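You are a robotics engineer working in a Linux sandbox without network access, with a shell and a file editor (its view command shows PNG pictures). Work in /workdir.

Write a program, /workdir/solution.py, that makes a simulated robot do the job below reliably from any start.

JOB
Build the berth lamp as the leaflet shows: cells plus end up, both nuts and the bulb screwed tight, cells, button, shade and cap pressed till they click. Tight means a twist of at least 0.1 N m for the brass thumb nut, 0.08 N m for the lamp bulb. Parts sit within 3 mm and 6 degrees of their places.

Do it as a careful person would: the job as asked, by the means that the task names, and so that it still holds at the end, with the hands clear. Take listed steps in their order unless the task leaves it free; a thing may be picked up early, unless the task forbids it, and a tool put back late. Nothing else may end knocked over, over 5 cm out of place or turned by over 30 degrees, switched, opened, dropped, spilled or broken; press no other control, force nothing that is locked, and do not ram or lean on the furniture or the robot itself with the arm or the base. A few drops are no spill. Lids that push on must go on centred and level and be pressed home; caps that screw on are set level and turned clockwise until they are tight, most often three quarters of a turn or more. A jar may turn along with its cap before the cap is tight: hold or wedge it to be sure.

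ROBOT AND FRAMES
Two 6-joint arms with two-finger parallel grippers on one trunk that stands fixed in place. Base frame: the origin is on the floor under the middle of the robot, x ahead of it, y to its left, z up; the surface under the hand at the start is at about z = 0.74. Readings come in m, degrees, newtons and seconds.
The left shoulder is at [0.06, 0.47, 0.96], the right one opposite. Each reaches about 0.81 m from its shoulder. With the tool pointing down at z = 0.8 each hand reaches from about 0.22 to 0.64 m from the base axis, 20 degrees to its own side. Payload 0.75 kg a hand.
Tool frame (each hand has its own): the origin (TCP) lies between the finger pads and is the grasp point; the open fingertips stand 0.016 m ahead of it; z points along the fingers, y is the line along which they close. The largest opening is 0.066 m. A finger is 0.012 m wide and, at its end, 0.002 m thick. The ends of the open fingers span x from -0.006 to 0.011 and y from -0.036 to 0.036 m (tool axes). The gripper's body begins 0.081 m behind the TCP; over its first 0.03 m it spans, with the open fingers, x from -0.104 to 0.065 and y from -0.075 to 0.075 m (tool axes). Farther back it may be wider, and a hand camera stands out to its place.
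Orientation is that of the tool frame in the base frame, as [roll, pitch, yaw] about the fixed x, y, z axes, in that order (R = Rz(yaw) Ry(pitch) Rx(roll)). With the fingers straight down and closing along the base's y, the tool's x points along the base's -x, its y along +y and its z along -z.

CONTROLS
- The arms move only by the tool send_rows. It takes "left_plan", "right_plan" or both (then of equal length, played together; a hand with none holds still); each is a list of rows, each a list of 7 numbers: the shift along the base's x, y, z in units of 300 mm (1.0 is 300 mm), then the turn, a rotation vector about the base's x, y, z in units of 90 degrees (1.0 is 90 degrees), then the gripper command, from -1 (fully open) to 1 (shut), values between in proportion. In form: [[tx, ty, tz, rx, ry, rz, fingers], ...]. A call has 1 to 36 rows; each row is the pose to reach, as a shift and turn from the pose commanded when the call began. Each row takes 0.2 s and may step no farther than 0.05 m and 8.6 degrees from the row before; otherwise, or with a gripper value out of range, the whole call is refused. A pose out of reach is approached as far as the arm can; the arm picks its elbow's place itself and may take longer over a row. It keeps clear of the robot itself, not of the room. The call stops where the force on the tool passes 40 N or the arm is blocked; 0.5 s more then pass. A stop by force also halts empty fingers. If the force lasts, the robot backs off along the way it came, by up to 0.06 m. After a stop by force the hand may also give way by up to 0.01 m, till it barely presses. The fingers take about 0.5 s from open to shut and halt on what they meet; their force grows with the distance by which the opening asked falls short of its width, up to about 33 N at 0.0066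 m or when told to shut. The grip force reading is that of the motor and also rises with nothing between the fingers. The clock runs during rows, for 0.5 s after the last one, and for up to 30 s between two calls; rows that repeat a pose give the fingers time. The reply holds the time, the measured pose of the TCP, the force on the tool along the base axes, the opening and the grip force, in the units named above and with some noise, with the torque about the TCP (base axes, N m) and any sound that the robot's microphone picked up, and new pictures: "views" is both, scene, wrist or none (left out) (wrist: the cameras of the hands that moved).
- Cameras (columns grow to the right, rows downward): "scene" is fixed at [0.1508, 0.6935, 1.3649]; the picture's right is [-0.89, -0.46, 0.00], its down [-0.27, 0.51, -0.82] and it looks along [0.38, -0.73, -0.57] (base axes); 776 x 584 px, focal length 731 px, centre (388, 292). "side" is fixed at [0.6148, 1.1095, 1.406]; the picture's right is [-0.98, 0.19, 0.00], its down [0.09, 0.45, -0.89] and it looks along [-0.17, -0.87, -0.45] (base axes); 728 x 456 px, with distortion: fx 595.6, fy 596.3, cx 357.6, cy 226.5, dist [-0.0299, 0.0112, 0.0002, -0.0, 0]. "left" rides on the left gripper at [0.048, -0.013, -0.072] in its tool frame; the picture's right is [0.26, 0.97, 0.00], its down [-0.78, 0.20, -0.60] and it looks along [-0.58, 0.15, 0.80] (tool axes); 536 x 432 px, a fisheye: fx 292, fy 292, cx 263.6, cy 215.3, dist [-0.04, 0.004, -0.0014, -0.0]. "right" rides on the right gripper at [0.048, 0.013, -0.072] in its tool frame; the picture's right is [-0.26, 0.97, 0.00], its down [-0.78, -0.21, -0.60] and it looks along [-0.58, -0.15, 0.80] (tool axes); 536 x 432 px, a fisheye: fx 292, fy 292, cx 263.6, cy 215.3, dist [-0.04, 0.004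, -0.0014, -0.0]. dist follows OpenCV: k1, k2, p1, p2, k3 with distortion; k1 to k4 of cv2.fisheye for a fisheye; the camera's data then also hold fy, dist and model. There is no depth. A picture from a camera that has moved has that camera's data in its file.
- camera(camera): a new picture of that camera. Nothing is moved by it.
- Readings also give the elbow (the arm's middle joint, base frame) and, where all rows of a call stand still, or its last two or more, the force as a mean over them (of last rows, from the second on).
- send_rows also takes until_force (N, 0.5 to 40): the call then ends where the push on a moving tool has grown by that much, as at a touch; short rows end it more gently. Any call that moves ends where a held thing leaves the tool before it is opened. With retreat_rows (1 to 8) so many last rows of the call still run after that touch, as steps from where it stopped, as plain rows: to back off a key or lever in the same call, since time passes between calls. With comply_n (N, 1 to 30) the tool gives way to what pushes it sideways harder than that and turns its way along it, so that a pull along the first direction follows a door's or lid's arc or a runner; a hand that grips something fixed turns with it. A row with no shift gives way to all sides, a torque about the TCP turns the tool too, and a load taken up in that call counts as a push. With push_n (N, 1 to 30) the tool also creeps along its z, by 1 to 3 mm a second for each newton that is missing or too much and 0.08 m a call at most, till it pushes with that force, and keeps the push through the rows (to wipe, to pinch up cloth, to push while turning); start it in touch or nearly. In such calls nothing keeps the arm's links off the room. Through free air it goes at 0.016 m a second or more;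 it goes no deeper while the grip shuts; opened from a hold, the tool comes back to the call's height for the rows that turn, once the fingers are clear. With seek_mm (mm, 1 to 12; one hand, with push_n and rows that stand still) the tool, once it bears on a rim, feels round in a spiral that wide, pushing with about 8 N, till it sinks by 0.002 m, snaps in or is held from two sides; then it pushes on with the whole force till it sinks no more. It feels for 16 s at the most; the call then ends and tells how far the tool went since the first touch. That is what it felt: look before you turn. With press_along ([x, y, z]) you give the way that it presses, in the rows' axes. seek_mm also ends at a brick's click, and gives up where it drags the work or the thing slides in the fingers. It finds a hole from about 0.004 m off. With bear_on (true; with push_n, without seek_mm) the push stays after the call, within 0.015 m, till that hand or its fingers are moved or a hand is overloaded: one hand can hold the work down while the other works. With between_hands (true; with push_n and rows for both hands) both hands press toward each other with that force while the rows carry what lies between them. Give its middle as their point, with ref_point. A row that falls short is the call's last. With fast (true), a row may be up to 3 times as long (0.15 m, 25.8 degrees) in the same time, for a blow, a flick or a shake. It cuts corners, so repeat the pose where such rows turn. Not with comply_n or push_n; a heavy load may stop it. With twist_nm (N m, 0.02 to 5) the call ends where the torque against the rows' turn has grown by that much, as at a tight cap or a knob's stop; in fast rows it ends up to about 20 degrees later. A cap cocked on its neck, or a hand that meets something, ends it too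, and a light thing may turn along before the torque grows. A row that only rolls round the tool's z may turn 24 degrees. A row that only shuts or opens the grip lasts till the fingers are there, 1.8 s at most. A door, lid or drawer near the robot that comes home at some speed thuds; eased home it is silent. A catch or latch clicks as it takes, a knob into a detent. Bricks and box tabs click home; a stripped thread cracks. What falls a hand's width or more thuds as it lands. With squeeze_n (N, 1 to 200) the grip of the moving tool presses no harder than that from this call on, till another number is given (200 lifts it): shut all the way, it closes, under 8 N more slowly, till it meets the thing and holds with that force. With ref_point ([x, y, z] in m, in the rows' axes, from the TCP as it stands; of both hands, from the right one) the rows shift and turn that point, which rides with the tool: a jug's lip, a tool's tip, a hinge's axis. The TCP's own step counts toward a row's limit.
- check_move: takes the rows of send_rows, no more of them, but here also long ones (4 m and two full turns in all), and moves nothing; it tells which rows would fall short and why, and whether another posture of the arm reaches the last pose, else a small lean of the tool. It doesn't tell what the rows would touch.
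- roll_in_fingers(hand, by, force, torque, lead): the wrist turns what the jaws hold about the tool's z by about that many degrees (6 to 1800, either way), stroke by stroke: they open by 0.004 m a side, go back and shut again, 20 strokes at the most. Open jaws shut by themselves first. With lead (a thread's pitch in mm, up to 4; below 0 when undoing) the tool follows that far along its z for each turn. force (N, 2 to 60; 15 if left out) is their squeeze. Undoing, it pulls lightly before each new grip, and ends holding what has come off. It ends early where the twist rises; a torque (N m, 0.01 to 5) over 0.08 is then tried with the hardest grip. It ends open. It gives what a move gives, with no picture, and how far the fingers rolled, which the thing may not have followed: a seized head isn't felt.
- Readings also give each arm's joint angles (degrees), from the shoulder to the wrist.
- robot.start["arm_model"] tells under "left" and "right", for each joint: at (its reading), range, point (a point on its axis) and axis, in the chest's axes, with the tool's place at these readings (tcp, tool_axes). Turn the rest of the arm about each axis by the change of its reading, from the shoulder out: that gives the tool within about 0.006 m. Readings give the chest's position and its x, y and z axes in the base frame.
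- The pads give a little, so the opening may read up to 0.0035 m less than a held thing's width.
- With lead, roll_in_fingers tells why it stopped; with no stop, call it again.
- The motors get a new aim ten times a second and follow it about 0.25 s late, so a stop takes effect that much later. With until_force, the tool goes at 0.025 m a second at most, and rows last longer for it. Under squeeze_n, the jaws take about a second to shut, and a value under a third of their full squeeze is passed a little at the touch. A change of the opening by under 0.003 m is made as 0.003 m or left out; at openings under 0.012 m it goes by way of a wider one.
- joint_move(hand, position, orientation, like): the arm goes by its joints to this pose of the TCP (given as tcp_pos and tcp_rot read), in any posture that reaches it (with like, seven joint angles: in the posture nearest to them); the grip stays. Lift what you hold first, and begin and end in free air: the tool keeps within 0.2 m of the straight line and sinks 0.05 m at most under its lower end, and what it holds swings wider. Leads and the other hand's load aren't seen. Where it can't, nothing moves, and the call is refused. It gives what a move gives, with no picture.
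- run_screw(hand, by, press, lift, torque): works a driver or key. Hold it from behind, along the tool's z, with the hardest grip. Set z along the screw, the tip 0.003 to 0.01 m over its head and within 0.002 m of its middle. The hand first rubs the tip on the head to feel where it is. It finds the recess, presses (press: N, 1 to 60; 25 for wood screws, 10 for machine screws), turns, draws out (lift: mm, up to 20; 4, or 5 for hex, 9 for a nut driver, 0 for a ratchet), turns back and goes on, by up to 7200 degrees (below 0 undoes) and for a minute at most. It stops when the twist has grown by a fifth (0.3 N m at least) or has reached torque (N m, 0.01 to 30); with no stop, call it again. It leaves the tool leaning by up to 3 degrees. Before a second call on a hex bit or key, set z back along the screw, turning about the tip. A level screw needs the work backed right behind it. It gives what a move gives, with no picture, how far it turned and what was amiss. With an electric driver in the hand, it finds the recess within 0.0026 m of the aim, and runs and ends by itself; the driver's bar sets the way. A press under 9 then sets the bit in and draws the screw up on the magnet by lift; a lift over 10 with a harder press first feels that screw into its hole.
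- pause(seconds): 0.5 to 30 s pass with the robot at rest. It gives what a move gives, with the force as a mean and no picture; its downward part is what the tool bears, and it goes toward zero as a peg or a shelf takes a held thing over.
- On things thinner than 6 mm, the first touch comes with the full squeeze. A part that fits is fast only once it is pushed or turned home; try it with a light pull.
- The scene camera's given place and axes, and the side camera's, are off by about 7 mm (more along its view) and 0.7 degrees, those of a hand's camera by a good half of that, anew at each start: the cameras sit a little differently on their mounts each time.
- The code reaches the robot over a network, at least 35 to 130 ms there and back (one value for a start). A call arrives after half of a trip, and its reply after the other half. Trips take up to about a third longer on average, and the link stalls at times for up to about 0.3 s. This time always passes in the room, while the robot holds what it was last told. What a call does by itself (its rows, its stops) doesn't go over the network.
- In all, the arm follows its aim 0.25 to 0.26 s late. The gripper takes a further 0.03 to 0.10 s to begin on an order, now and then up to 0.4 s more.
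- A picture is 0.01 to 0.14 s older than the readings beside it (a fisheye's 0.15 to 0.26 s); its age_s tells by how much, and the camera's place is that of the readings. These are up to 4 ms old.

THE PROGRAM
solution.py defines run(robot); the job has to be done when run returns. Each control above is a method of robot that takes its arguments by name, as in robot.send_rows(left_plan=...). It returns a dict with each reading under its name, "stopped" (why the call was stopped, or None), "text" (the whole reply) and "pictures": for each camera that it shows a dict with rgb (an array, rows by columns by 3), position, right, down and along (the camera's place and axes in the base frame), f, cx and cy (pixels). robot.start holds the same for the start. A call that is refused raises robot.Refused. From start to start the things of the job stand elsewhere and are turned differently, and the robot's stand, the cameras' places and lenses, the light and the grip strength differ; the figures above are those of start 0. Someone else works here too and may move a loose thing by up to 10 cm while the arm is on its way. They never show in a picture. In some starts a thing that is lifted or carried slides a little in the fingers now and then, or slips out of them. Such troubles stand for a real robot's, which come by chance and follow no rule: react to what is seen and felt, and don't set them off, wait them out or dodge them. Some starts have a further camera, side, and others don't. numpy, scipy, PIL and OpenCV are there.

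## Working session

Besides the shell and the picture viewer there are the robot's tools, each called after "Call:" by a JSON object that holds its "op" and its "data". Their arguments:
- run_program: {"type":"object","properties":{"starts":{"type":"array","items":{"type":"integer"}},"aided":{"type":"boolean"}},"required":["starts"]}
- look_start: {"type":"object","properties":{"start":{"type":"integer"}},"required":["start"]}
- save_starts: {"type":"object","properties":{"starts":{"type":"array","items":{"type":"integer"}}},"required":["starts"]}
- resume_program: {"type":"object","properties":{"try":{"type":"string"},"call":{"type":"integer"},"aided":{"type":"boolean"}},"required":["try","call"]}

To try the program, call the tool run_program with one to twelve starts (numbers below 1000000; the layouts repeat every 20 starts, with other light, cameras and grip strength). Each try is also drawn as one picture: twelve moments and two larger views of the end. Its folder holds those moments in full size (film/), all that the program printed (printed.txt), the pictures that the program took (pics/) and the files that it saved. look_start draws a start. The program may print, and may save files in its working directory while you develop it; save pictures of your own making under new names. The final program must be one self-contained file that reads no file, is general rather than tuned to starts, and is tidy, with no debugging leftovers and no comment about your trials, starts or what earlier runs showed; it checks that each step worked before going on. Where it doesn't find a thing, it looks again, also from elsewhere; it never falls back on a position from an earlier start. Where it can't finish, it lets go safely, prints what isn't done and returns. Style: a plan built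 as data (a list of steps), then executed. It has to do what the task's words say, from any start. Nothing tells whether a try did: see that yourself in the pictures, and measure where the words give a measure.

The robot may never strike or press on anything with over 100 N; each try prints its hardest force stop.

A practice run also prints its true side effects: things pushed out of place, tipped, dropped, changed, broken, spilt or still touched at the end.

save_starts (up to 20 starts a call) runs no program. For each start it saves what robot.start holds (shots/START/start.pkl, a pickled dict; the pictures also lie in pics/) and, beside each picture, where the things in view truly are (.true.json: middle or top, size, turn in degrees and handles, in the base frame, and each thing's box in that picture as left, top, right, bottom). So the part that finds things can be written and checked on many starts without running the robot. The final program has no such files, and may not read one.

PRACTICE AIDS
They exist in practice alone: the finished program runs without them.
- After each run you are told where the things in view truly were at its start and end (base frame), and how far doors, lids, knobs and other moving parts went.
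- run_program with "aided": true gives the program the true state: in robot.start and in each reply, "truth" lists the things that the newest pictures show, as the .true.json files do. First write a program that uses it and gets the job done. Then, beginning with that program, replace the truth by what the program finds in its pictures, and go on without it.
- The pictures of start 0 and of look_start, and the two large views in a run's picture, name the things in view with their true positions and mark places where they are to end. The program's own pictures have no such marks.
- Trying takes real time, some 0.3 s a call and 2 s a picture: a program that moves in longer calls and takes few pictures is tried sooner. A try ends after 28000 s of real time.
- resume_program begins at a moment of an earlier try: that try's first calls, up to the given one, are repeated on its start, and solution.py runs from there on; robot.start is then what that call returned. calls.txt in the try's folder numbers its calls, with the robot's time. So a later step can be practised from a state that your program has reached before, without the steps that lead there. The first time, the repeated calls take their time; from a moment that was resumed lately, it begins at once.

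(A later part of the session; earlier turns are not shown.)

Call:
{"op": "run_program", "data": {"starts": [75,79,62,66,71,76,61,63]}}

```text
start 75: the program ran to its end; ended at 1955 s after 1136 calls; force stops 7, the hardest at 45 N; side effects: none; picture: runs/028_start75/film.png
truly, at the start (base frame, m): contact plate middle [0.643, 0.14, 0.76], turned -78.0 degrees; green cell middle [0.52, 0.268, 0.759], turned -2.0 degrees; green cell middle [0.523, 0.14, 0.78], turned -90.0 degrees; green cell middle [0.438, -0.011, 0.747], turned 16.0 degrees; brass thumb nut middle [0.539, 0.212, 0.761], turned -33.0 degrees; brass thumb nut middle [0.61, 0.228, 0.761], turned -83.0 degrees; lamp bulb middle [0.625, -0.301, 0.765], turned -72.0 degrees; dimmer button middle [0.529, -0.366, 0.748], turned 23.0 degrees; lamp shade middle [0.66, -0.185, 0.815], turned 178.0 degrees; shade cap middle [0.444, -0.101, 0.75], turned -93.0 degrees; lamp foot middle [0.583, -0.02, 0.789], turned -90.0 degrees; lamp parts board middle [0.603, -0.02, 0.753], turned -90.0 degrees
truly, at the end (base frame, m): contact plate middle [0.33, 0.011, 0.808], turned -89.0 degrees; green cell middle [0.303, 0.011, 0.773], turned 70.0 degrees; green cell middle [0.355, 0.012, 0.773], turned 133.0 degrees; green cell middle [0.329, 0.012, 0.773], turned 105.0 degrees; brass thumb nut middle [0.329, 0.052, 0.814], turned 176.0 degrees; brass thumb nut middle [0.33, -0.028, 0.814], turned 5.0 degrees; lamp bulb middle [0.33, 0.011, 0.831], turned 75.0 degrees; dimmer button middle [0.253, 0.01, 0.766], turned -146.0 degrees; lamp shade middle [0.329, 0.012, 0.821], turned 78.0 degrees; shade cap middle [0.329, 0.012, 0.885], turned -161.0 degrees
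[98 194s] foot [334.15  19.76 740.01] []
[155 300s] far cell 8.0
[211 404s] middle cell 8.0
[275 520s] near cell 8.0
[285] While fitting the contact plate: the hand met something above the contact plate.
[316 590s] contact plate 58.8
[547 960s]    twist 0.17
[550 965s] left nut 61.6
[785 1353s]    twist 0.17
[788 1357s] right nut 61.6
[917 1580s]    twist 0.28
[920 1585s] bulb 4.8
[969 1669s] button 17.5
[1050] While fitting the shade: the shade did not click.
[1067] While fitting the shade: the shade did not click.
[1085] While fitting the shade: the shade did not click.
[1101 1886s] shade 18.0
[1135 1948s] cap 116.0
The lamp is built.

start 79: the program ran to its end; ended at 1981 s after 1162 calls; force stops 1, the hardest at 40 N; side effects: none; picture: runs/028_start79/film.png
truly, at the start (base frame, m): contact plate middle [0.593, 0.19, 0.76], turned -78.0 degrees; green cell middle [0.479, 0.311, 0.759], turned -99.0 degrees; green cell middle [0.45, 0.284, 0.759], turned 5.0 degrees; green cell middle [0.384, 0.212, 0.747], turned -83.0 degrees; brass thumb nut middle [0.525, 0.351, 0.749], turned -175.0 degrees; brass thumb nut middle [0.738, 0.313, 0.749], turned -15.0 degrees; lamp bulb middle [0.462, -0.319, 0.752], turned -43.0 degrees; dimmer button middle [0.409, -0.285, 0.748], turned 162.0 degrees; lamp shade middle [0.621, -0.128, 0.815], turned 100.0 degrees; shade cap middle [0.388, -0.053, 0.75], turned 162.0 degrees; lamp foot middle [0.533, 0.03, 0.789], turned -90.0 degrees; lamp parts board middle [0.553, 0.03, 0.753], turned -90.0 degrees
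truly, at the end (base frame, m): contact plate middle [0.315, 0.022, 0.808], turned -99.0 degrees; green cell middle [0.289, 0.026, 0.773], turned 87.0 degrees; green cell middle [0.315, 0.023, 0.773], turned 89.0 degrees; green cell middle [0.341, 0.019, 0.773], turned 34.0 degrees; brass thumb nut middle [0.32, 0.062, 0.814], turned 126.0 degrees; lamp bulb middle [0.315, 0.022, 0.831], turned 88.0 degrees; dimmer button middle [0.239, 0.033, 0.766], turned -39.0 degrees; lamp shade middle [0.315, 0.023, 0.821], turned 101.0 degrees; shade cap middle [0.315, 0.023, 0.885], turned 6.0 degrees
[64 136s] foot [331.82  20.18 740.  ] []
[122 237s] far cell 8.0
[182 339s] middle cell 8.0
[266 488s] near cell 8.0
[300 536s] contact plate 58.8
[534 909s]    twist 0.22
[537 913s] left nut 61.6
[805 1347s]    twist 0.20
[808 1352s] right nut 61.6
[939 1578s]    twist 0.28
[942 1582s] bulb 4.8
[1015 1703s] button 17.5
[1110 1872s] shade 18.0
[1161 1974s] cap 116.0
The lamp is built.

start 62: the program ran to its end; ended at 1819 s after 1067 calls; force stops 0; side effects: none; picture: runs/028_start62/film.png
truly, at the start (base frame, m): contact plate middle [0.593, 0.19, 0.76], turned -78.0 degrees; green cell middle [0.48, 0.397, 0.747], turned -57.0 degrees; green cell middle [0.41, 0.185, 0.747], turned 3.0 degrees; green cell middle [0.396, 0.139, 0.747], turned -52.0 degrees; brass thumb nut middle [0.474, 0.296, 0.761], turned -70.0 degrees; brass thumb nut middle [0.571, 0.314, 0.761], turned -29.0 degrees; lamp bulb middle [0.545, -0.315, 0.752], turned -8.0 degrees; dimmer button middle [0.39, -0.205, 0.748], turned -180.0 degrees; lamp shade middle [0.598, -0.12, 0.815], turned -90.0 degrees; shade cap middle [0.434, -0.113, 0.762], turned 62.0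 degrees; lamp foot middle [0.533, 0.03, 0.789], turned -90.0 degrees; lamp parts board middle [0.553, 0.03, 0.753], turned -90.0 degrees
truly, at the end (base frame, m): contact plate middle [0.347, 0.015, 0.808], turned -93.0 degrees; green cell middle [0.321, 0.017, 0.773], turned 124.0 degrees; green cell middle [0.347, 0.015, 0.774], turned 114.0 degrees; green cell middle [0.373, 0.014, 0.773], turned 1.0 degrees; brass thumb nut middle [0.349, 0.055, 0.814], turned 174.0 degrees; brass thumb nut middle [0.344, -0.025, 0.814], turned 103.0 degrees; lamp bulb middle [0.347, 0.015, 0.831], turned -50.0 degrees; dimmer button middle [0.27, 0.019, 0.766], turned -110.0 degrees; lamp shade middle [0.347, 0.015, 0.821], turned -97.0 degrees; shade cap middle [0.347, 0.015, 0.885], turned 138.0 degrees; red t-shirt middle [0.676, 0.487, 0.784], its own corners (two of the hem, then the upper outer ends) [[0.77, 0.496, 0.743], [0.666, 0.468, 0.742], [0.757, 0.616, 0.752], [0.745, 0.428, 0.741]], the middle of its top edge [0.566, 0.52, 0.745], 12% lying open; blue shorts middle [0.674, -0.501, 0.773], its own corners (two of the hem, then the upper outer ends) [[0.72, -0.511, 0.741], [0.711, -0.381, 0.741], [0.606, -0.383, 0.746], [0.581, -0.531, 0.742]], the middle of its top edge [0.654, -0.425, 0.741], 18% lying open
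[59 119s] foot [333.39   3.3  740.01] []
[121 227s] far cell 8.0
[174 325s] middle cell 8.0
[189] While fitting the near cell: the cell slipped out of the fingers.
[253 471s] near cell 8.0
[281 510s] contact plate 58.8
[506 856s]    twist 0.22
[509 861s] left nut 61.6
[740 1227s]    twist 0.20
[743 1231s] right nut 61.6
[868 1444s]    twist 0.24
[871 1449s] bulb 4.8
[877] While fitting the button: the button is no longer where it was.
[961 1628s] button 17.5
[972] While fitting the shade: the lamp shade slipped out of the fingers.
[1018 1726s] shade 18.0
[1066 1812s] cap 116.0
The lamp is built.

start 66: the program ran to its end; ended at 1806 s after 1044 calls; force stops 0; side effects: none; picture: runs/028_start66/film.png
truly, at the start (base frame, m): contact plate middle [0.593, 0.09, 0.76], turned -78.0 degrees; green cell middle [0.494, 0.273, 0.747], turned -16.0 degrees; green cell middle [0.392, 0.08, 0.747], turned 101.0 degrees; green cell middle [0.405, -0.032, 0.747], turned 45.0 degrees; brass thumb nut middle [0.449, 0.219, 0.761], turned 23.0 degrees; brass thumb nut middle [0.629, 0.194, 0.761], turned -43.0 degrees; lamp bulb middle [0.512, -0.287, 0.764], turned -27.0 degrees; dimmer button middle [0.54, -0.333, 0.76], turned -33.0 degrees; lamp shade middle [0.598, -0.22, 0.815], turned -90.0 degrees; shade cap middle [0.525, -0.386, 0.758], turned 0.0 degrees; lamp foot middle [0.533, -0.07, 0.789], turned -90.0 degrees; lamp parts board middle [0.553, -0.07, 0.753], turned -90.0 degrees
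truly, at the end (base frame, m): contact plate middle [0.334, 0.017, 0.808], turned -96.0 degrees; green cell middle [0.308, 0.021, 0.773], turned -170.0 degrees; green cell middle [0.359, 0.015, 0.773], turned -82.0 degrees; green cell middle [0.333, 0.018, 0.773], turned 94.0 degrees; brass thumb nut middle [0.338, 0.058, 0.814], turned 1.0 degrees; brass thumb nut middle [0.329, -0.021, 0.814], turned 137.0 degrees; lamp bulb middle [0.334, 0.017, 0.831], turned -37.0 degrees; dimmer button middle [0.257, 0.027, 0.766], turned 126.0 degrees; lamp shade middle [0.333, 0.018, 0.821], turned -115.0 degrees; shade cap middle [0.333, 0.018, 0.885], turned 99.0 degrees; red tape gun middle [0.457, 0.669, 0.769], turned 10.0 degrees; red t-shirt middle [0.676, 0.387, 0.784], its own corners (two of the hem, then the upper outer ends) [[0.77, 0.396, 0.743], [0.666, 0.368, 0.742], [0.757, 0.516, 0.752], [0.745, 0.328, 0.741]], the middle of its top edge [0.566, 0.42, 0.745], 12% lying open
[107 241s] foot [333.04  31.08 740.01] []
[143 301s] far cell 8.0
[191 381s] middle cell 8.0
[267 523s] near cell 8.0
[297 566s] contact plate 58.8
[530 938s]    twist 0.23
[533 943s] left nut 61.6
[788 1357s]    twist 0.23
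[791 1362s] right nut 61.6
[922 1590s]    twist 0.27
[925 1594s] bulb 4.8
[961 1656s] button 17.5
[1003 1728s] shade 18.0
[1043 1800s] cap 116.0
The lamp is built.

start 71: the program ran to its end; ended at 1720 s after 1043 calls; force stops 0; side effects: none; picture: runs/028_start71/film.png
truly, at the start (base frame, m): contact plate middle [0.593, 0.19, 0.76], turned -78.0 degrees; green cell middle [0.47, 0.323, 0.759], turned -83.0 degrees; green cell middle [0.473, 0.19, 0.78], turned -90.0 degrees; green cell middle [0.367, 0.135, 0.747], turned 138.0 degrees; brass thumb nut middle [0.41, 0.285, 0.749], turned -85.0 degrees; brass thumb nut middle [0.695, 0.302, 0.752], turned 8.0 degrees; lamp bulb middle [0.547, -0.234, 0.765], turned -111.0 degrees; dimmer button middle [0.406, -0.255, 0.75], turned 108.0 degrees; lamp shade middle [0.566, -0.119, 0.815], turned 89.0 degrees; shade cap middle [0.443, -0.311, 0.75], turned 17.0 degrees; lamp foot middle [0.533, 0.03, 0.789], turned -90.0 degrees; lamp parts board middle [0.553, 0.03, 0.753], turned -90.0 degrees; red t-shirt middle [0.676, 0.488, 0.784], its own corners (two of the hem, then the upper outer ends) [[0.77, 0.496, 0.743], [0.665, 0.469, 0.742], [0.756, 0.617, 0.752], [0.745, 0.428, 0.741]], the middle of its top edge [0.565, 0.52, 0.745], 12% lying open
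truly, at the end (base frame, m): contact plate middle [0.33, 0.023, 0.808], turned -88.0 degrees; green cell middle [0.303, 0.023, 0.773], turned 105.0 degrees; green cell middle [0.355, 0.025, 0.774], turned 114.0 degrees; green cell middle [0.329, 0.024, 0.773], turned -97.0 degrees; brass thumb nut middle [0.328, 0.064, 0.814], turned 6.0 degrees; brass thumb nut middle [0.33, -0.016, 0.814], turned -26.0 degrees; lamp bulb middle [0.33, 0.023, 0.831], turned 54.0 degrees; dimmer button middle [0.252, 0.022, 0.766], turned 167.0 degrees; lamp shade middle [0.329, 0.024, 0.821], turned 58.0 degrees; shade cap middle [0.329, 0.024, 0.885], turned -51.0 degrees
[54 106s] foot [335.7   29.64 740.  ] []
[89 161s] far cell 8.0
[146 262s] middle cell 8.0
[208 366s] near cell 8.0
[243 414s] contact plate 58.8
[263] While fitting the left nut: the hand met something above the thumb nut.
[510 832s]    twist 0.23
[513 836s] left nut 61.6
[755 1227s]    twist 0.23
[758 1232s] right nut 61.6
[884 1444s]    twist 0.28
[887 1449s] bulb 4.8
[955 1565s] button 17.5
[1003 1642s] shade 18.0
[1042 1714s] cap 116.0
The lamp is built.

start 76: the program ran to its end; ended at 1856 s after 1140 calls; force stops 0; side effects: none; picture: runs/028_start76/film.png
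truly, at the start (base frame, m): contact plate middle [0.593, 0.19, 0.76], turned -78.0 degrees; green cell middle [0.496, 0.352, 0.753], turned 127.0 degrees; green cell middle [0.473, 0.19, 0.78], turned -90.0 degrees; green cell middle [0.507, 0.13, 0.759], turned -70.0 degrees; brass thumb nut middle [0.457, 0.326, 0.761], turned -51.0 degrees; brass thumb nut middle [0.695, 0.371, 0.749], turned -134.0 degrees; lamp bulb middle [0.487, -0.186, 0.765], turned 92.0 degrees; dimmer button middle [0.395, -0.177, 0.748], turned -128.0 degrees; lamp shade middle [0.617, -0.152, 0.815], turned -78.0 degrees; shade cap middle [0.506, -0.313, 0.75], turned 26.0 degrees; lamp foot middle [0.533, 0.03, 0.789], turned -90.0 degrees; lamp parts board middle [0.553, 0.03, 0.753], turned -90.0 degrees; red t-shirt middle [0.676, 0.487, 0.784], its own corners (two of the hem, then the upper outer ends) [[0.77, 0.496, 0.743], [0.666, 0.468, 0.742], [0.757, 0.616, 0.752], [0.745, 0.428, 0.741]], the middle of its top edge [0.566, 0.52, 0.745], 12% lying open
truly, at the end (base frame, m): contact plate middle [0.317, 0.016, 0.808], turned -91.0 degrees; green cell middle [0.29, 0.018, 0.773], turned -106.0 degrees; green cell middle [0.316, 0.017, 0.773], turned -21.0 degrees; green cell middle [0.342, 0.017, 0.773], turned -141.0 degrees; brass thumb nut middle [0.317, 0.057, 0.814], turned 170.0 degrees; lamp bulb middle [0.317, 0.016, 0.831], turned -105.0 degrees; dimmer button middle [0.239, 0.019, 0.766], turned -18.0 degrees; lamp shade middle [0.316, 0.017, 0.821], turned -120.0 degrees; shade cap middle [0.316, 0.017, 0.885], turned -40.0 degrees
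[83 178s] foot [332.01  18.89 740.  ] []
[128 243s] far cell 8.0
[178 312s] middle cell 8.0
[238 418s] near cell 8.0
[269 461s] contact plate 58.8
[497 802s]    twist 0.04
[528 842s]    twist 0.22
[531 846s] left nut 61.6
[772 1218s]    twist 0.21
[775 1223s] right nut 61.6
[916 1450s]    twist 0.27
[919 1454s] bulb 4.8
[1013 1622s] button 17.5
[1105 1785s] shade 18.0
[1139 1850s] cap 116.0
The lamp is built.

start 61: the program ran to its end; ended at 1876 s after 1108 calls; force stops 0; side effects: none; picture: runs/028_start61/film.png
truly, at the start (base frame, m): contact plate middle [0.593, 0.19, 0.76], turned -78.0 degrees; green cell middle [0.526, 0.288, 0.759], turned -2.0 degrees; green cell middle [0.473, 0.19, 0.78], turned -90.0 degrees; green cell middle [0.411, 0.092, 0.747], turned -158.0 degrees; brass thumb nut middle [0.454, 0.366, 0.749], turned 154.0 degrees; brass thumb nut middle [0.659, 0.306, 0.761], turned -163.0 degrees; lamp bulb middle [0.45, -0.225, 0.764], turned 133.0 degrees; dimmer button middle [0.394, -0.165, 0.748], turned 81.0 degrees; lamp shade middle [0.598, -0.12, 0.815], turned -90.0 degrees; shade cap middle [0.463, -0.302, 0.75], turned 94.0 degrees; lamp foot middle [0.533, 0.03, 0.789], turned -90.0 degrees; lamp parts board middle [0.553, 0.03, 0.753], turned -90.0 degrees
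truly, at the end (base frame, m): contact plate middle [0.325, 0.025, 0.808], turned -96.0 degrees; green cell middle [0.299, 0.029, 0.773], turned -129.0 degrees; green cell middle [0.325, 0.026, 0.773], turned -18.0 degrees; green cell middle [0.351, 0.023, 0.773], turned -148.0 degrees; brass thumb nut middle [0.329, 0.066, 0.814], turned -120.0 degrees; brass thumb nut middle [0.32, -0.014, 0.814], turned 54.0 degrees; lamp bulb middle [0.325, 0.025, 0.831], turned 81.0 degrees; dimmer button middle [0.248, 0.034, 0.766], turned 121.0 degrees; lamp shade middle [0.325, 0.026, 0.821], turned -114.0 degrees; shade cap middle [0.325, 0.026, 0.885], turned 23.0 degrees
[82 174s] foot [330.23  22.35 740.  ] []
[126 240s] far cell 8.0
[180 321s] middle cell 8.0
[258 459s] near cell 8.0
[290 506s] contact plate 58.8
[325] While fitting the left nut: the thumb nut slipped out of the fingers.
[335] While fitting the left nut: the thumb nut is no longer where it was.
[531 902s]    twist 0.22
[534 906s] left nut 61.6
[777 1303s]    twist 0.19
[780 1307s] right nut 61.6
[919 1544s]    twist 0.26
[922 1549s] bulb 4.8
[971 1632s] button 17.5
[1077 1812s] shade 18.0
[1107 1870s] cap 116.0
The lamp is built.

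start 63: the program ran to its end; ended at 1875 s after 1135 calls; force stops 9, the hardest at 43 N; side effects: none; picture: runs/028_start63/film.png
truly, at the start (base frame, m): contact plate middle [0.593, 0.14, 0.76], turned -78.0 degrees; green cell middle [0.489, 0.31, 0.747], turned 8.0 degrees; green cell middle [0.473, 0.14, 0.78], turned -90.0 degrees; green cell middle [0.4, 0.017, 0.747], turned -92.0 degrees; brass thumb nut middle [0.439, 0.267, 0.761], turned -37.0 degrees; brass thumb nut middle [0.617, 0.255, 0.761], turned 55.0 degrees; lamp bulb middle [0.574, -0.299, 0.764], turned -58.0 degrees; dimmer button middle [0.52, -0.374, 0.748], turned 57.0 degrees; lamp shade middle [0.635, -0.186, 0.815], turned 179.0 degrees; shade cap middle [0.465, -0.332, 0.759], turned 96.0 degrees; lamp foot middle [0.533, -0.02, 0.789], turned -90.0 degrees; lamp parts board middle [0.553, -0.02, 0.753], turned -90.0 degrees; red t-shirt middle [0.676, 0.438, 0.784], its own corners (two of the hem, then the upper outer ends) [[0.77, 0.446, 0.743], [0.665, 0.419, 0.742], [0.756, 0.567, 0.752], [0.745, 0.378, 0.741]], the middle of its top edge [0.566, 0.47, 0.745], 12% lying open
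truly, at the end (base frame, m): contact plate middle [0.336, 0.018, 0.808], turned -93.0 degrees; green cell middle [0.309, 0.021, 0.773], turned 122.0 degrees; green cell middle [0.361, 0.018, 0.773], turned -152.0 degrees; green cell middle [0.335, 0.019, 0.773], turned -82.0 degrees; brass thumb nut middle [0.337, 0.059, 0.814], turned 152.0 degrees; brass thumb nut middle [0.333, -0.021, 0.814], turned 174.0 degrees; lamp bulb middle [0.336, 0.018, 0.831], turned 84.0 degrees; dimmer button middle [0.258, 0.023, 0.766], turned -138.0 degrees; lamp shade middle [0.335, 0.02, 0.825], turned 152.0 degrees; shade cap middle [0.465, -0.332, 0.759], turned 97.0 degrees; red tape gun middle [0.457, 0.719, 0.769], turned 10.0 degrees; red t-shirt middle [0.676, 0.438, 0.784], its own corners (two of the hem, then the upper outer ends) [[0.77, 0.446, 0.743], [0.665, 0.419, 0.742], [0.756, 0.567, 0.752], [0.745, 0.378, 0.741]], the middle of its top edge [0.566, 0.47, 0.745], 12% lying open
[79 175s] foot [338.72  14.28 740.01] []
[116 238s] far cell 8.0
[151 294s] middle cell 8.0
[204 390s] near cell 8.0
[233 430s] contact plate 58.8
[450 771s]    twist 0.19
[453 776s] left nut 61.6
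[704 1173s]    twist 0.23
[707 1178s] right nut 61.6
[834 1393s]    twist 0.25
[837 1398s] bulb 4.8
[874 1462s] button 17.5
[970] While fitting the shade: the shade did not click.
[989] While fitting the shade: the shade did not click.
[1006] While fitting the shade: the shade did not click.
[1025] While fitting the shade: the shade did not click.
[1042] While fitting the shade: the shade did not click.
[1057] While fitting the shade: the shade did not click.
[1078] While fitting the shade: the shade did not click.
[1098] While fitting the shade: the shade did not click.
[1114] While fitting the shade: the shade did not click.
[1132] While fitting the shade: the shade did not click.
Not done: fitting the shade, fitting the cap.
```

```bash
cd /workdir && awk '/CHECKPOINT taken shade/{p=1} p' runs/028_start63/detail.txt | grep -v "load\|confirm" | cut -c1-220 | head -130
```

```text
[888 1489s] CHECKPOINT taken shade
[891 1500s]    look right share 0.78 board 192/245 lamp 0/0 corr [ 0.62  0.24  0.46  0.08 -0.18 -0.  ] foot [337.72  11.74 740.23] -2.6
[892 1500s]    look left share 0.81 board 64/77 lamp 290/360 corr [ 0.14 -0.11 -0.02 -0.01 -0.03  0.03] foot [337.67  12.01 740.23] -2.3
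[892 1500s]    watched [ -0.54  -0.51 125.51] tilt 0.4 []
[894 1507s]    look right share 0.73 board 203/279 lamp 4/4 corr [-0.4  -0.1  -0.16 -0.04  0.04 -0.  ] foot [337.69  12.02 740.23] -2.3
[895 1507s]    look left share 0.82 board 74/85 lamp 133/166 corr [-0.04 -0.01  0.02 -0.01 -0.    0.  ] foot [337.74  12.03 740.23] -2.2
[895 1507s]    watched [-0.8  -0.72 26.1 ] tilt 0.7 []
[900 1515s]    aim True tries 5 [-0.17  0.33  0.   -0.6   0.32  0.29]
[901 1515s]    look right share 0.73 board 206/282 lamp 5/6 corr [-0.05 -0.04  0.08 -0.03 -0.02  0.03] foot [337.77  12.07 740.23] -2.2
[902 1515s]    look left share 0.77 board 70/83 lamp 133/182 corr [-0.02 -0.1   0.05 -0.03 -0.    0.  ] foot [337.79  12.26 740.22] -2.3
[902 1515s]    watched [ 0.52  1.28 25.6 ] tilt 0.3 []
[908 1524s]    aim False tries 6 [-0.73 -0.73  0.   -0.19  0.58 -0.14]
[909 1525s]       comb [-2.08 -0.18 -0.11]
[910 1527s]       comb [-0.51 -0.66 -0.5 ]
[911 1529s]       comb [-0.42 -0.56 -0.59]
[912 1531s]       comb [-0.24 -0.47 -0.68]
[913 1534s]       comb [ 0.41 -0.34 -0.54]
[914 1536s]       comb [ 0.51 -0.34 -0.64]
[915 1538s]       comb [ 1.54  0.56 -1.22]
[916 1540s]       comb [ 1.03  0.62 -1.23]
[917 1542s]       comb [ 0.37  0.73 -1.23]
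[918 1544s]       comb [ 0.02  0.79 -1.39]
[919 1547s]       comb [-0.4   0.74 -1.28]
[920 1549s]       comb [-1.19  0.03 -0.91]
[921 1551s]       comb [-1.17  0.09 -0.91]
[922 1553s]       comb [-0.71 -0.12 -0.94]
[923 1555s]       comb [ 1.2  -0.54 -1.08]
[924 1558s]       comb [ 1.94 -0.9  -1.18]
[925 1560s]       comb [ 1.84 -0.59 -1.17]
[926 1562s]       comb [ 1.64 -0.24 -1.26]
[927 1564s]       comb [-0.67  0.41 -1.28]
[928 1566s]       comb [-0.87  0.39 -1.28]
[929 1568s]    sunk shade [ 3.29  0.73 21.92]
[930 1568s]    look right share 0.73 board 209/283 lamp 2/6 corr [-0.04 -0.02  0.06 -0.02 -0.02  0.01] foot [337.82  12.29 740.22] -2.3
[931 1568s]    look left share 0.66 board 34/87 lamp 137/172 corr [ 0.05 -0.17  0.1  -0.01 -0.    0.01] foot [337.55  13.48 740.19] -2.3
[931 1568s]    watched [-3.31 -1.44 21.3 ] tilt 2.8 []
[933 1570s]    look right share 0.76 board 243/319 lamp 3/3 corr [-0.07 -0.1  -0.06  0.01  0.01 -0.04] foot [337.55  13.48 740.19] -2.3
[934 1570s]    look left share 0.67 board 32/87 lamp 140/169 corr [ 0.05 -0.04  0.09 -0.01 -0.02  0.01] foot [337.58  13.6  740.18] -2.4
[934 1570s]    watched [-0.75 -1.4  21.95] tilt 0.5 []
[940 1580s]    aim False tries 6 [-0.49  0.37  0.    0.29 -0.33 -0.16]
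[941 1580s]    look right share 0.80 board 264/329 lamp 2/5 corr [-0.   -0.07 -0.05 -0.01  0.01 -0.  ] foot [337.57  13.59 740.18] -2.4
[942 1580s]    look left share 0.86 board 75/83 lamp 137/163 corr [ 0.01 -0.04  0.06 -0.02 -0.01 -0.  ] foot [337.53  13.71 740.17] -2.4
[942 1580s]    watched [-0.22  1.17 26.18] tilt 0.9 []
[943 1582s]    aim True tries 1 [-0.39  0.2   0.    0.35 -0.39 -0.13]
[945 1584s]       comb [-2.01 -0.66 -0.98]
[946 1587s]       comb [-1.81 -0.83 -1.09]
[947 1589s]       comb [ 0.53 -0.82 -1.63]
[948 1591s]       comb [ 2.1  -1.19 -2.28]
[949 1593s]    sunk shade [ 2.25 -0.49 20.6 ]
[950 1593s]    look right share 0.56 board 192/335 lamp 0/5 corr [-0.07 -0.   -0.05  0.02  0.03 -0.02] foot [337.52  13.7  740.17] -2.4
[951 1593s]    look left share 0.82 board 74/89 lamp 139/172 corr [ 0.    0.02  0.08 -0.02 -0.01 -0.01] foot [337.51  13.76 740.15] -2.5
[951 1593s]    watched [-3.73 -0.11 20.8 ] tilt 2.8 []
[952 1595s] push 7 right tcp [339.05  10.66 896.57] F [ 4.1  6.7 11.6] gap 41.2 {}
[953 1597s] push 11 right tcp [339.58  10.62 896.29] F [ 0.  -1.6 14.9] gap 41.2 {}
[954 1599s] push 15 right tcp [339.63  10.6  896.28] F [-0.6 -2.7 20.2] gap 41.2 {}
[959 1604s]    look right share 0.45 board 217/449 lamp 78/213 corr [-0.09  0.2  -0.47  0.03 -0.01 -0.05] foot [338.22  12.73 740.37] -2.5
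[959 1604s]    measured shade False 19.7 share 0.43 [] []
[961 1609s]    aim True tries 0 [-0.33 -0.4   0.   -0.55  0.3   0.06]
[962 1610s]    landed [0.15 0.34 1.82]
[963 1612s] push 10 right tcp [342.48  12.68 885.92] F [ 3.2  5.2 16.5] gap 51.0 {}
[964 1614s] push 15 right tcp [342.4   12.51 885.91] F [-3.  -4.9 15.5] gap 51.0 {}
[965 1615s] push 20 right tcp [342.28  12.45 885.87] F [-3.7 -7.1 19.8] gap 51.0 {}
[966 1617s] push 25 right tcp [342.4   12.31 885.88] F [ 1.9  5.3 29.7] gap 51.0 {}
[967 1619s] push 30 right tcp [342.41  12.44 886.1 ] F [-1.7 -4.   1.7] gap 51.3 {'stopped': 'stopped in row 5 (right hand): the force on the tool passed its limit at 41 N (the readings are from after the stop); the comm
[968 1620s] push 35 right tcp [342.38  12.32 885.89] F [-3.6 -6.1 39.1] gap 51.0 {'stops so far': '1, the hardest at 41 N'}
[970 1623s] FAILED the shade did not click
[974 1627s]    look right share 0.58 board 92/161 lamp 123/208 corr [-0.26  0.03 -0.75  0.03  0.09 -0.05] foot [338.05  12.31 740.5 ] -2.7
[974 1627s]    measured shade True 20.2 share 0.47 [] []
[975 1627s]    look right share 0.58 board 91/162 lamp 124/206 corr [ 0.15 -0.08 -0.09  0.01  0.01 -0.03] foot [337.81  12.45 740.54] -2.7
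[975 1627s]    measured shade True 20.3 share 0.47 [] []
[980 1636s]    aim True tries 3 [-0.   -0.64  0.   -0.36  0.25  0.02]
[981 1637s]    landed [ 0.24 -0.66  0.82]
[982 1639s] push 10 right tcp [342.42  11.49 885.57] F [-4.1 -5.6 10.4] gap 51.0 {'stops so far': '1, the hardest at 41 N'}
[983 1641s] push 15 right tcp [342.5   11.58 885.63] F [ -5.4 -10.5  13.6] gap 51.0 {'stops so far': '1, the hardest at 41 N'}
[984 1643s] push 20 right tcp [342.5   11.73 885.6 ] F [ 1.9  2.1 26.4] gap 50.8 {'stops so far': '1, the hardest at 41 N'}
[985 1644s] push 25 right tcp [342.39  11.68 885.49] F [ 0.2 -3.1 27.3] gap 50.8 {'stops so far': '1, the hardest at 41 N'}
[986 1646s] push 30 right tcp [342.38  11.46 885.43] F [-3.8 -7.2 29.1] gap 51.0 {'stops so far': '1, the hardest at 41 N'}
[987 1647s] push 35 right tcp [342.62  11.51 885.52] F [-2.4 -4.4  1.8] gap 51.0 {'stopped': 'stopped in row 3 (right hand): the force on the tool passed its limit at 40 N (the readings are from after the stop); the comm
[989 1650s] FAILED the shade did not click
[993 1654s]    look right share 0.56 board 89/155 lamp 108/199 corr [ 0.01 -0.02  0.28  0.01 -0.01 -0.02] foot [337.36  12.87 740.41] -2.3
[993 1654s]    measured shade True 19.3 share 0.50 [] []
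[994 1654s]    look right share 0.51 board 107/147 lamp 72/203 corr [-0.32  0.19 -0.18  0.01 -0.01 -0.  ] foot [337.83  12.56 740.48] -2.4
[994 1654s]    measured shade True 21.1 share 0.48 [] []
[997 1660s]    aim True tries 1 [-0.02  0.59  0.    0.18  0.36 -0.18]
[998 1662s]    landed [-0.05 -0.58  2.39]
[999 1663s] push 10 right tcp [341.3   11.14 885.8 ] F [-4.9 -9.3  7. ] gap 51.6 {'stops so far': '2, the hardest at 41 N'}
[1000 1665s] push 15 right tcp [341.34  11.23 885.68] F [-3.9 -6.3 13.2] gap 51.3 {'stops so far': '2, the hardest at 41 N'}
[1001 1667s] push 20 right tcp [341.43  11.39 885.58] F [ 6.3 10.4 25.4] gap 51.0 {'stops so far': '2, the hardest at 41 N'}
[1002 1669s] push 25 right tcp [341.32  11.52 885.5 ] F [-2.9 -8.1 24.1] gap 51.0 {'stops so far': '2, the hardest at 41 N'}
[1003 1670s] push 30 right tcp [341.33  11.44 885.33] F [-3.6 -7.  28.5] gap 51.0 {'stops so far': '2, the hardest at 41 N'}
[1004 1672s] push 35 right tcp [341.43  11.7  885.52] F [-1.1 -2.   0.5] gap 51.0 {'stopped': 'stopped in row 6 (right hand): the force on the tool passed its limit at 42 N (the readings are from after the stop); the com
[1006 1675s] FAILED the shade did not click
[1010 1679s]    look right share 0.59 board 106/182 lamp 123/203 corr [-0.04 -0.01 -0.02  0.02  0.03 -0.02] foot [337.31  12.71 740.46] -2.4
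[1010 1679s]    measured shade True 20.9 share 0.51 [] []
[1011 1679s]    look right share 0.61 board 112/182 lamp 123/202 corr [ 0.06 -0.1   0.12  0.    0.   -0.03] foot [337.2   12.87 740.4 ] -2.5
[1011 1679s]    measured shade True 20.4 share 0.50 [] []
[1016 1687s]    aim True tries 3 [-0.61 -0.31  0.   -0.23  0.38 -0.05]
[1017 1688s]    landed [-0.35 -0.38  1.63]
[1018 1690s] push 10 right tcp [340.66  12.29 885.6 ] F [-0.4 -1.5  9.8] gap 51.3 {'stops so far': '3, the hardest at 42 N'}
[1019 1692s] push 15 right tcp [340.76  12.28 885.4 ] F [ 0.5  0.4 17.7] gap 51.3 {'stops so far': '3, the hardest at 42 N'}
[1020 1693s] push 20 right tcp [340.79  12.3  885.4 ] F [-0.4 -1.5 21.3] gap 51.3 {'stops so far': '3, the hardest at 42 N'}
[1021 1695s] push 25 right tcp [340.79  12.33 885.33] F [ 6.1 11.8 32.5] gap 51.3 {'stops so far': '3, the hardest at 42 N'}
[1022 1697s] push 30 right tcp [340.78  12.23 885.34] F [ 5.6 11.8 37.1] gap 51.3 {'stops so far': '3, the hardest at 42 N'}
[1023 1698s] push 35 right tcp [340.8   12.21 885.55] F [-1.6 -2.7  3.8] gap 51.3 {'stopped': 'stopped in row 2 (right hand): the force on the tool passed its limit at 40 N (the readings are from after the stop); the com
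[1025 1701s] FAILED the shade did not click
[1029 1705s]    look right share 0.59 board 91/156 lamp 122/205 corr [-0.06  0.   -0.18  0.    0.02 -0.  ] foot [337.7   12.83 740.45] -2.8
[1029 1705s]    measured shade True 20.8 share 0.47 [] []
[1030 1705s]    look right share 0.58 board 96/159 lamp 116/205 corr [ 0.15  0.    0.19  0.   -0.01 -0.01] foot [337.47  12.83 740.37] -2.8
[1030 1705s]    measured shade True 20.2 share 0.46 [] []
[1033 1711s]    aim True tries 1 [-0.17 -0.03  0.   -0.3   0.42 -0.15]
[1034 1713s]    landed [0.16 0.57 2.09]
[1035 1714s] push 10 right tcp [341.94  12.7  885.7 ] F [ 2.6  4.1 12.1] gap 51.3 {'stops so far': '4, the hardest at 42 N'}
[1036 1716s] push 15 right tcp [341.93  12.78 885.6 ] F [ 4.5  9.5 20.6] gap 51.3 {'stops so far': '4, the hardest at 42 N'}
[1037 1718s] push 20 right tcp [341.94  12.84 885.57] F [ -5.7 -11.2  18.7] gap 51.3 {'stops so far': '4, the hardest at 42 N'}
[1038 1720s] push 25 right tcp [341.91  12.84 885.58] F [-2.2 -3.2 25.3] gap 51.3 {'stops so far': '4, the hardest at 42 N'}
[1039 1722s] push 30 right tcp [341.92  12.76 885.48] F [ 1.7  2.2 31.3] gap 51.3 {'stops so far': '4, the hardest at 42 N'}
[1040 1723s] push 35 right tcp [341.89  12.75 885.54] F [ -5.6 -11.5  30.8] gap 51.3 {'stops so far': '4, the hardest at 42 N'}
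[1042 1726s] FAILED the shade did not click
[1045 1729s]    look right share 0.61 board 135/195 lamp 107/203 corr [-0.1   0.01 -0.24  0.    0.02 -0.  ] foot [337.94  12.25 740.47] -2.7
[1045 1729s]    measured shade True 20.5 share 0.46 [] []
[1046 1729s]    look right share 0.61 board 124/201 lamp 121/200 corr [ 0.2  -0.07  0.2  -0.   -0.03 -0.02] foot [337.62  12.38 740.4 ] -2.7
[1046 1729s]    measured shade True 19.2 share 0.49 [] []
[1048 1734s]    aim True tries 0 [ 0.19  0.22  0.   -0.44  0.25 -0.02]
[1049 1735s]    landed [0.73 0.69 2.68]
[1050 1737s] push 10 right tcp [342.39  12.66 885.61] F [ 0.3  1.2 11.4] gap 51.3 {'stops so far': '4, the hardest at 42 N'}
[1051 1739s] push 15 right tcp [342.46  12.69 885.5 ] F [-4.5 -8.6 15.5] gap 51.3 {'stops so far': '4, the hardest at 42 N'}
[1052 1741s] push 20 right tcp [342.41  12.6  885.54] F [ 3.2  5.9 26.8] gap 51.3 {'stops so far': '4, the hardest at 42 N'}
[1053 1742s] push 25 right tcp [342.44  12.64 885.62] F [ 7.9 13.6 32. ] gap 51.3 {'stops so far': '4, the hardest at 42 N'}
[1054 1744s] push 30 right tcp [342.47  12.57 885.84] F [-3.1 -4.5  0. ] gap 51.3 {'stopped': 'stopped in row 6 (right hand): the force on the tool passed its limit at 40 N (the readings are from after the stop); the com
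[1055 1746s] push 35 right tcp [342.48  12.5  885.84] F [-3.2 -4.2  1.6] gap 51.3 {'stopped': 'stopped in row 6 (right hand): the force on the tool passed its limit at 43 N (the readings are from after the stop); the com
```

View /workdir/runs/028_start63/film.png

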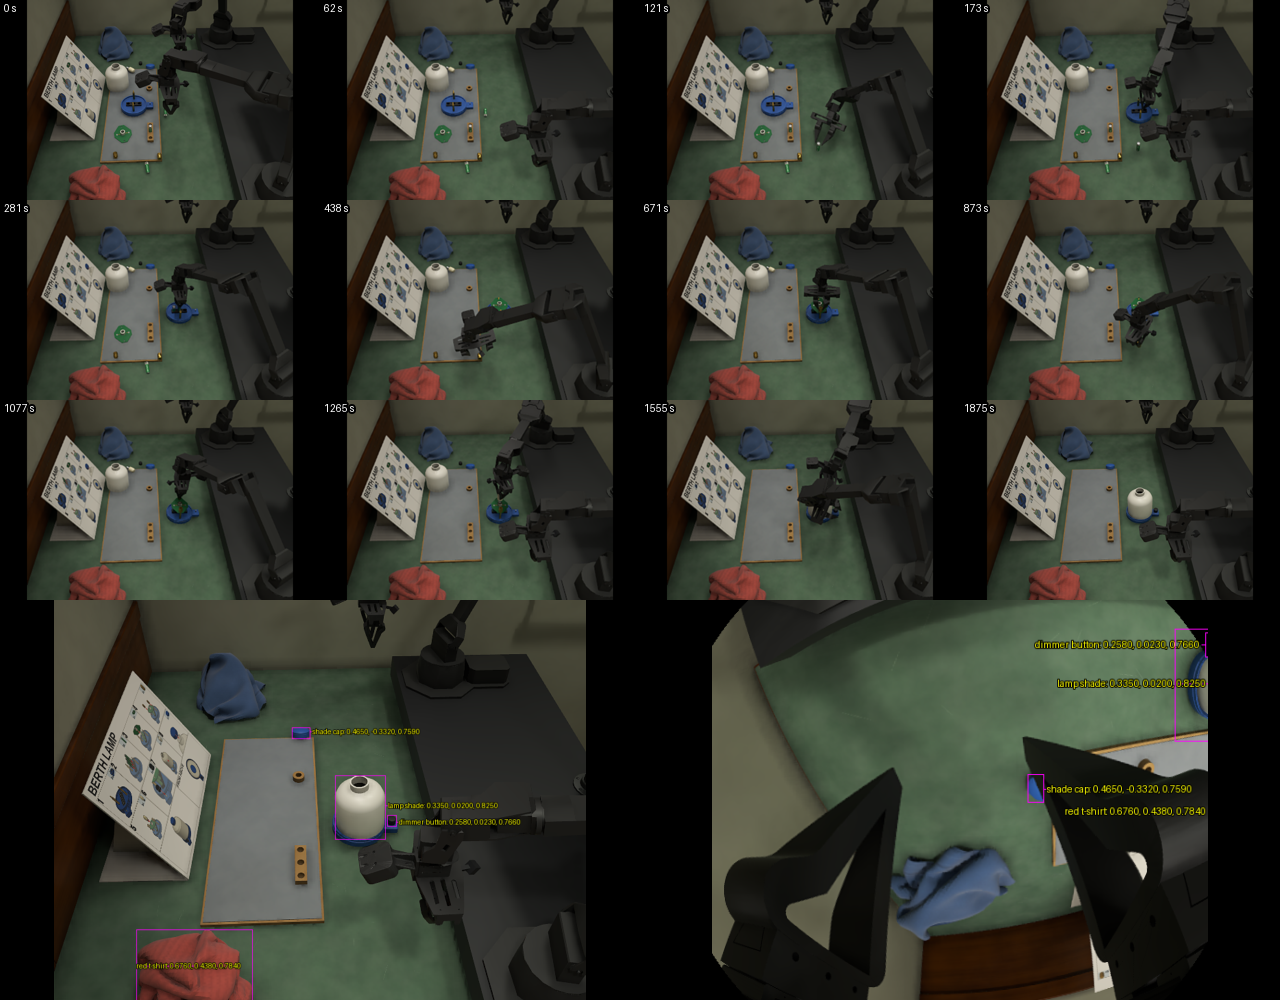

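```bash
cd /workdir && for d in runs/02[5-8]_*; do echo "== $d"; awk '/CHECKPOINT taken shade/{p=1} /CHECKPOINT done shade/{p=0} p' $d/detail.txt | awk '/ comb /{c++} /watched/{w=$0; if(s){sub(/.*watched/,"",w); print "   -> " w; s=0}; last=$0} /sunk/{sub(/.*watched/,"",last); x=$0; sub(/.*sunk shade/,"",x); printf "  before%s combs %d sunk %s", last, c, x; c=0; s=1} /push/{n++; if($0~/snap/){print "     click at " $3,$4, n}} /FAILED/{print "    " $0}' | cut -c1-200 | head -9; done 2>&1 | sed 's/\[\]//g; s/\[(.*)\]//' | head -150
```

```text
== runs/025_start14
  before [ 1.84  0.98 22.93] tilt 1.0 
     click at push 15 3
== runs/025_start15
== runs/025_start16
  before [ 0.45  2.57 25.78] tilt 0.9 
     click at push 20 6
== runs/025_start17
  before [-0.05  1.72 26.81] tilt 0.8 
     click at push 15 3
== runs/025_start18
  before [ 0.38  1.22 26.25] tilt 1.0 
     click at push 15 3
== runs/025_start19
== runs/027_start45
  before [ 0.18  0.39 25.74] tilt 0.1  combs 2 sunk  [ 6.07 -0.55 20.86]   ->  [-0.39  0.46 20.62] tilt 2.9 
== runs/027_start48
  before [-0.35 -1.02 25.08] tilt 1.3  combs 2 sunk  [ 0.87 -0.2  19.83]   ->  [ 0.78 -0.79 19.7 ] tilt 0.9 
     click at push 15 3
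== runs/027_start50
  before [ 1.57  1.84 28.64] tilt 0.5  combs 1 sunk  [ 1.73  1.48 19.32]   ->  [ 0.31  0.38 19.08] tilt 0.4 
     click at push 15 3
== runs/027_start52
  before [ 0.87  0.26 23.63] tilt 0.9  combs 20 sunk  [ 1.28  1.42 22.43]   ->  [-2.13  1.56 22.48] tilt 1.7 
  before [-0.15  1.16 25.09] tilt 0.5  combs 3 sunk  [ 0.42  0.64 19.14]   ->  [ 0.31  0.43 18.8 ] tilt 0.2 
     click at push 20 6
== runs/027_start55
  before [ 0.54  1.79 27.79] tilt 0.2  combs 1 sunk  [ 1.1   3.15 18.28]   ->  [ 0.34 -0.18 17.78] tilt 0.5 
     click at push 20 6
== runs/027_start59
== runs/028_start61
  before [-0.53  1.73 26.43] tilt 0.7  combs 15 sunk  [ 6.44  1.2  20.59]   ->  [-0.78  0.4  21.65] tilt 3.2 
  before [-0.3   0.27 26.15] tilt 1.0  combs 20 sunk  [ 5.5   2.06 22.49]   ->  [ 0.33  0.88 22.45] tilt 2.2 
  before [-0.38 -0.66 21.86] tilt 0.4  combs 1 sunk  [ 0.56 -0.05 18.96]   ->  [ 0.36  0.65 19.15] tilt 0.4 
     click at push 15 3
== runs/028_start62
  before [-0.16 -0.6  26.66] tilt 0.4  combs 1 sunk  [ 1.65  0.01 18.74]   ->  [ 0.61 -0.22 18.18] tilt 1.1 
     click at push 15 3
== runs/028_start63
  before [ 0.52  1.28 25.6 ] tilt 0.3  combs 20 sunk  [ 3.29  0.73 21.92]   ->  [-3.31 -1.44 21.3 ] tilt 2.8 
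  before [-0.22  1.17 26.18] tilt 0.9  combs 4 sunk  [ 2.25 -0.49 20.6 ]   ->  [-3.73 -0.11 20.8 ] tilt 2.8 
    [970 1623s] FAILED the shade did not click
    [989 1650s] FAILED the shade did not click
    [1006 1675s] FAILED the shade did not click
    [1025 1701s] FAILED the shade did not click
    [1042 1726s] FAILED the shade did not click
    [1057 1748s] FAILED the shade did not click
    [1078 1787s] FAILED the shade did not click
== runs/028_start66
  before [-0.42 -0.06 25.55] tilt 0.9  combs 1 sunk  [ 0.97  0.76 18.5 ]   ->  [ 0.36  0.31 18.63] tilt 0.7 
== runs/028_start71
  before [ 0.22  0.89 27.03] tilt 0.3  combs 1 sunk  [ 0.79  0.27 18.88]   ->  [ 0.16  0.64 18.8 ] tilt 0.1 
     click at push 20 6
== runs/028_start75
  before [ 0.71  1.12 27.71] tilt 0.9  combs 5 sunk  [ 2.53  3.37 21.2 ]   ->  [-1.78 -2.46 20.62] tilt 2.6 
    [1050 1811s] FAILED the shade did not click
    [1067 1836s] FAILED the shade did not click
    [1085 1862s] FAILED the shade did not click
     click at push 35 27
== runs/028_start76
  before [ 0.22  1.23 25.9 ] tilt 0.3  combs 20 sunk  [ 3.22  0.44 21.82]   ->  [-1.58  0.32 21.4 ] tilt 2.5 
  before [ 0.3   1.92 26.41] tilt 0.6  combs 20 sunk  [ 4.4  -0.07 20.57]   ->  [-0.95 -0.03 20.47] tilt 2.9 
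     click at push 15 3
== runs/028_start79
  before [ 0.98 -0.96 25.44] tilt 0.9  combs 20 sunk  [ 1.02  4.9  22.59]   ->  [-0.84 -2.1  21.19] tilt 1.5 
     click at push 20 6
```

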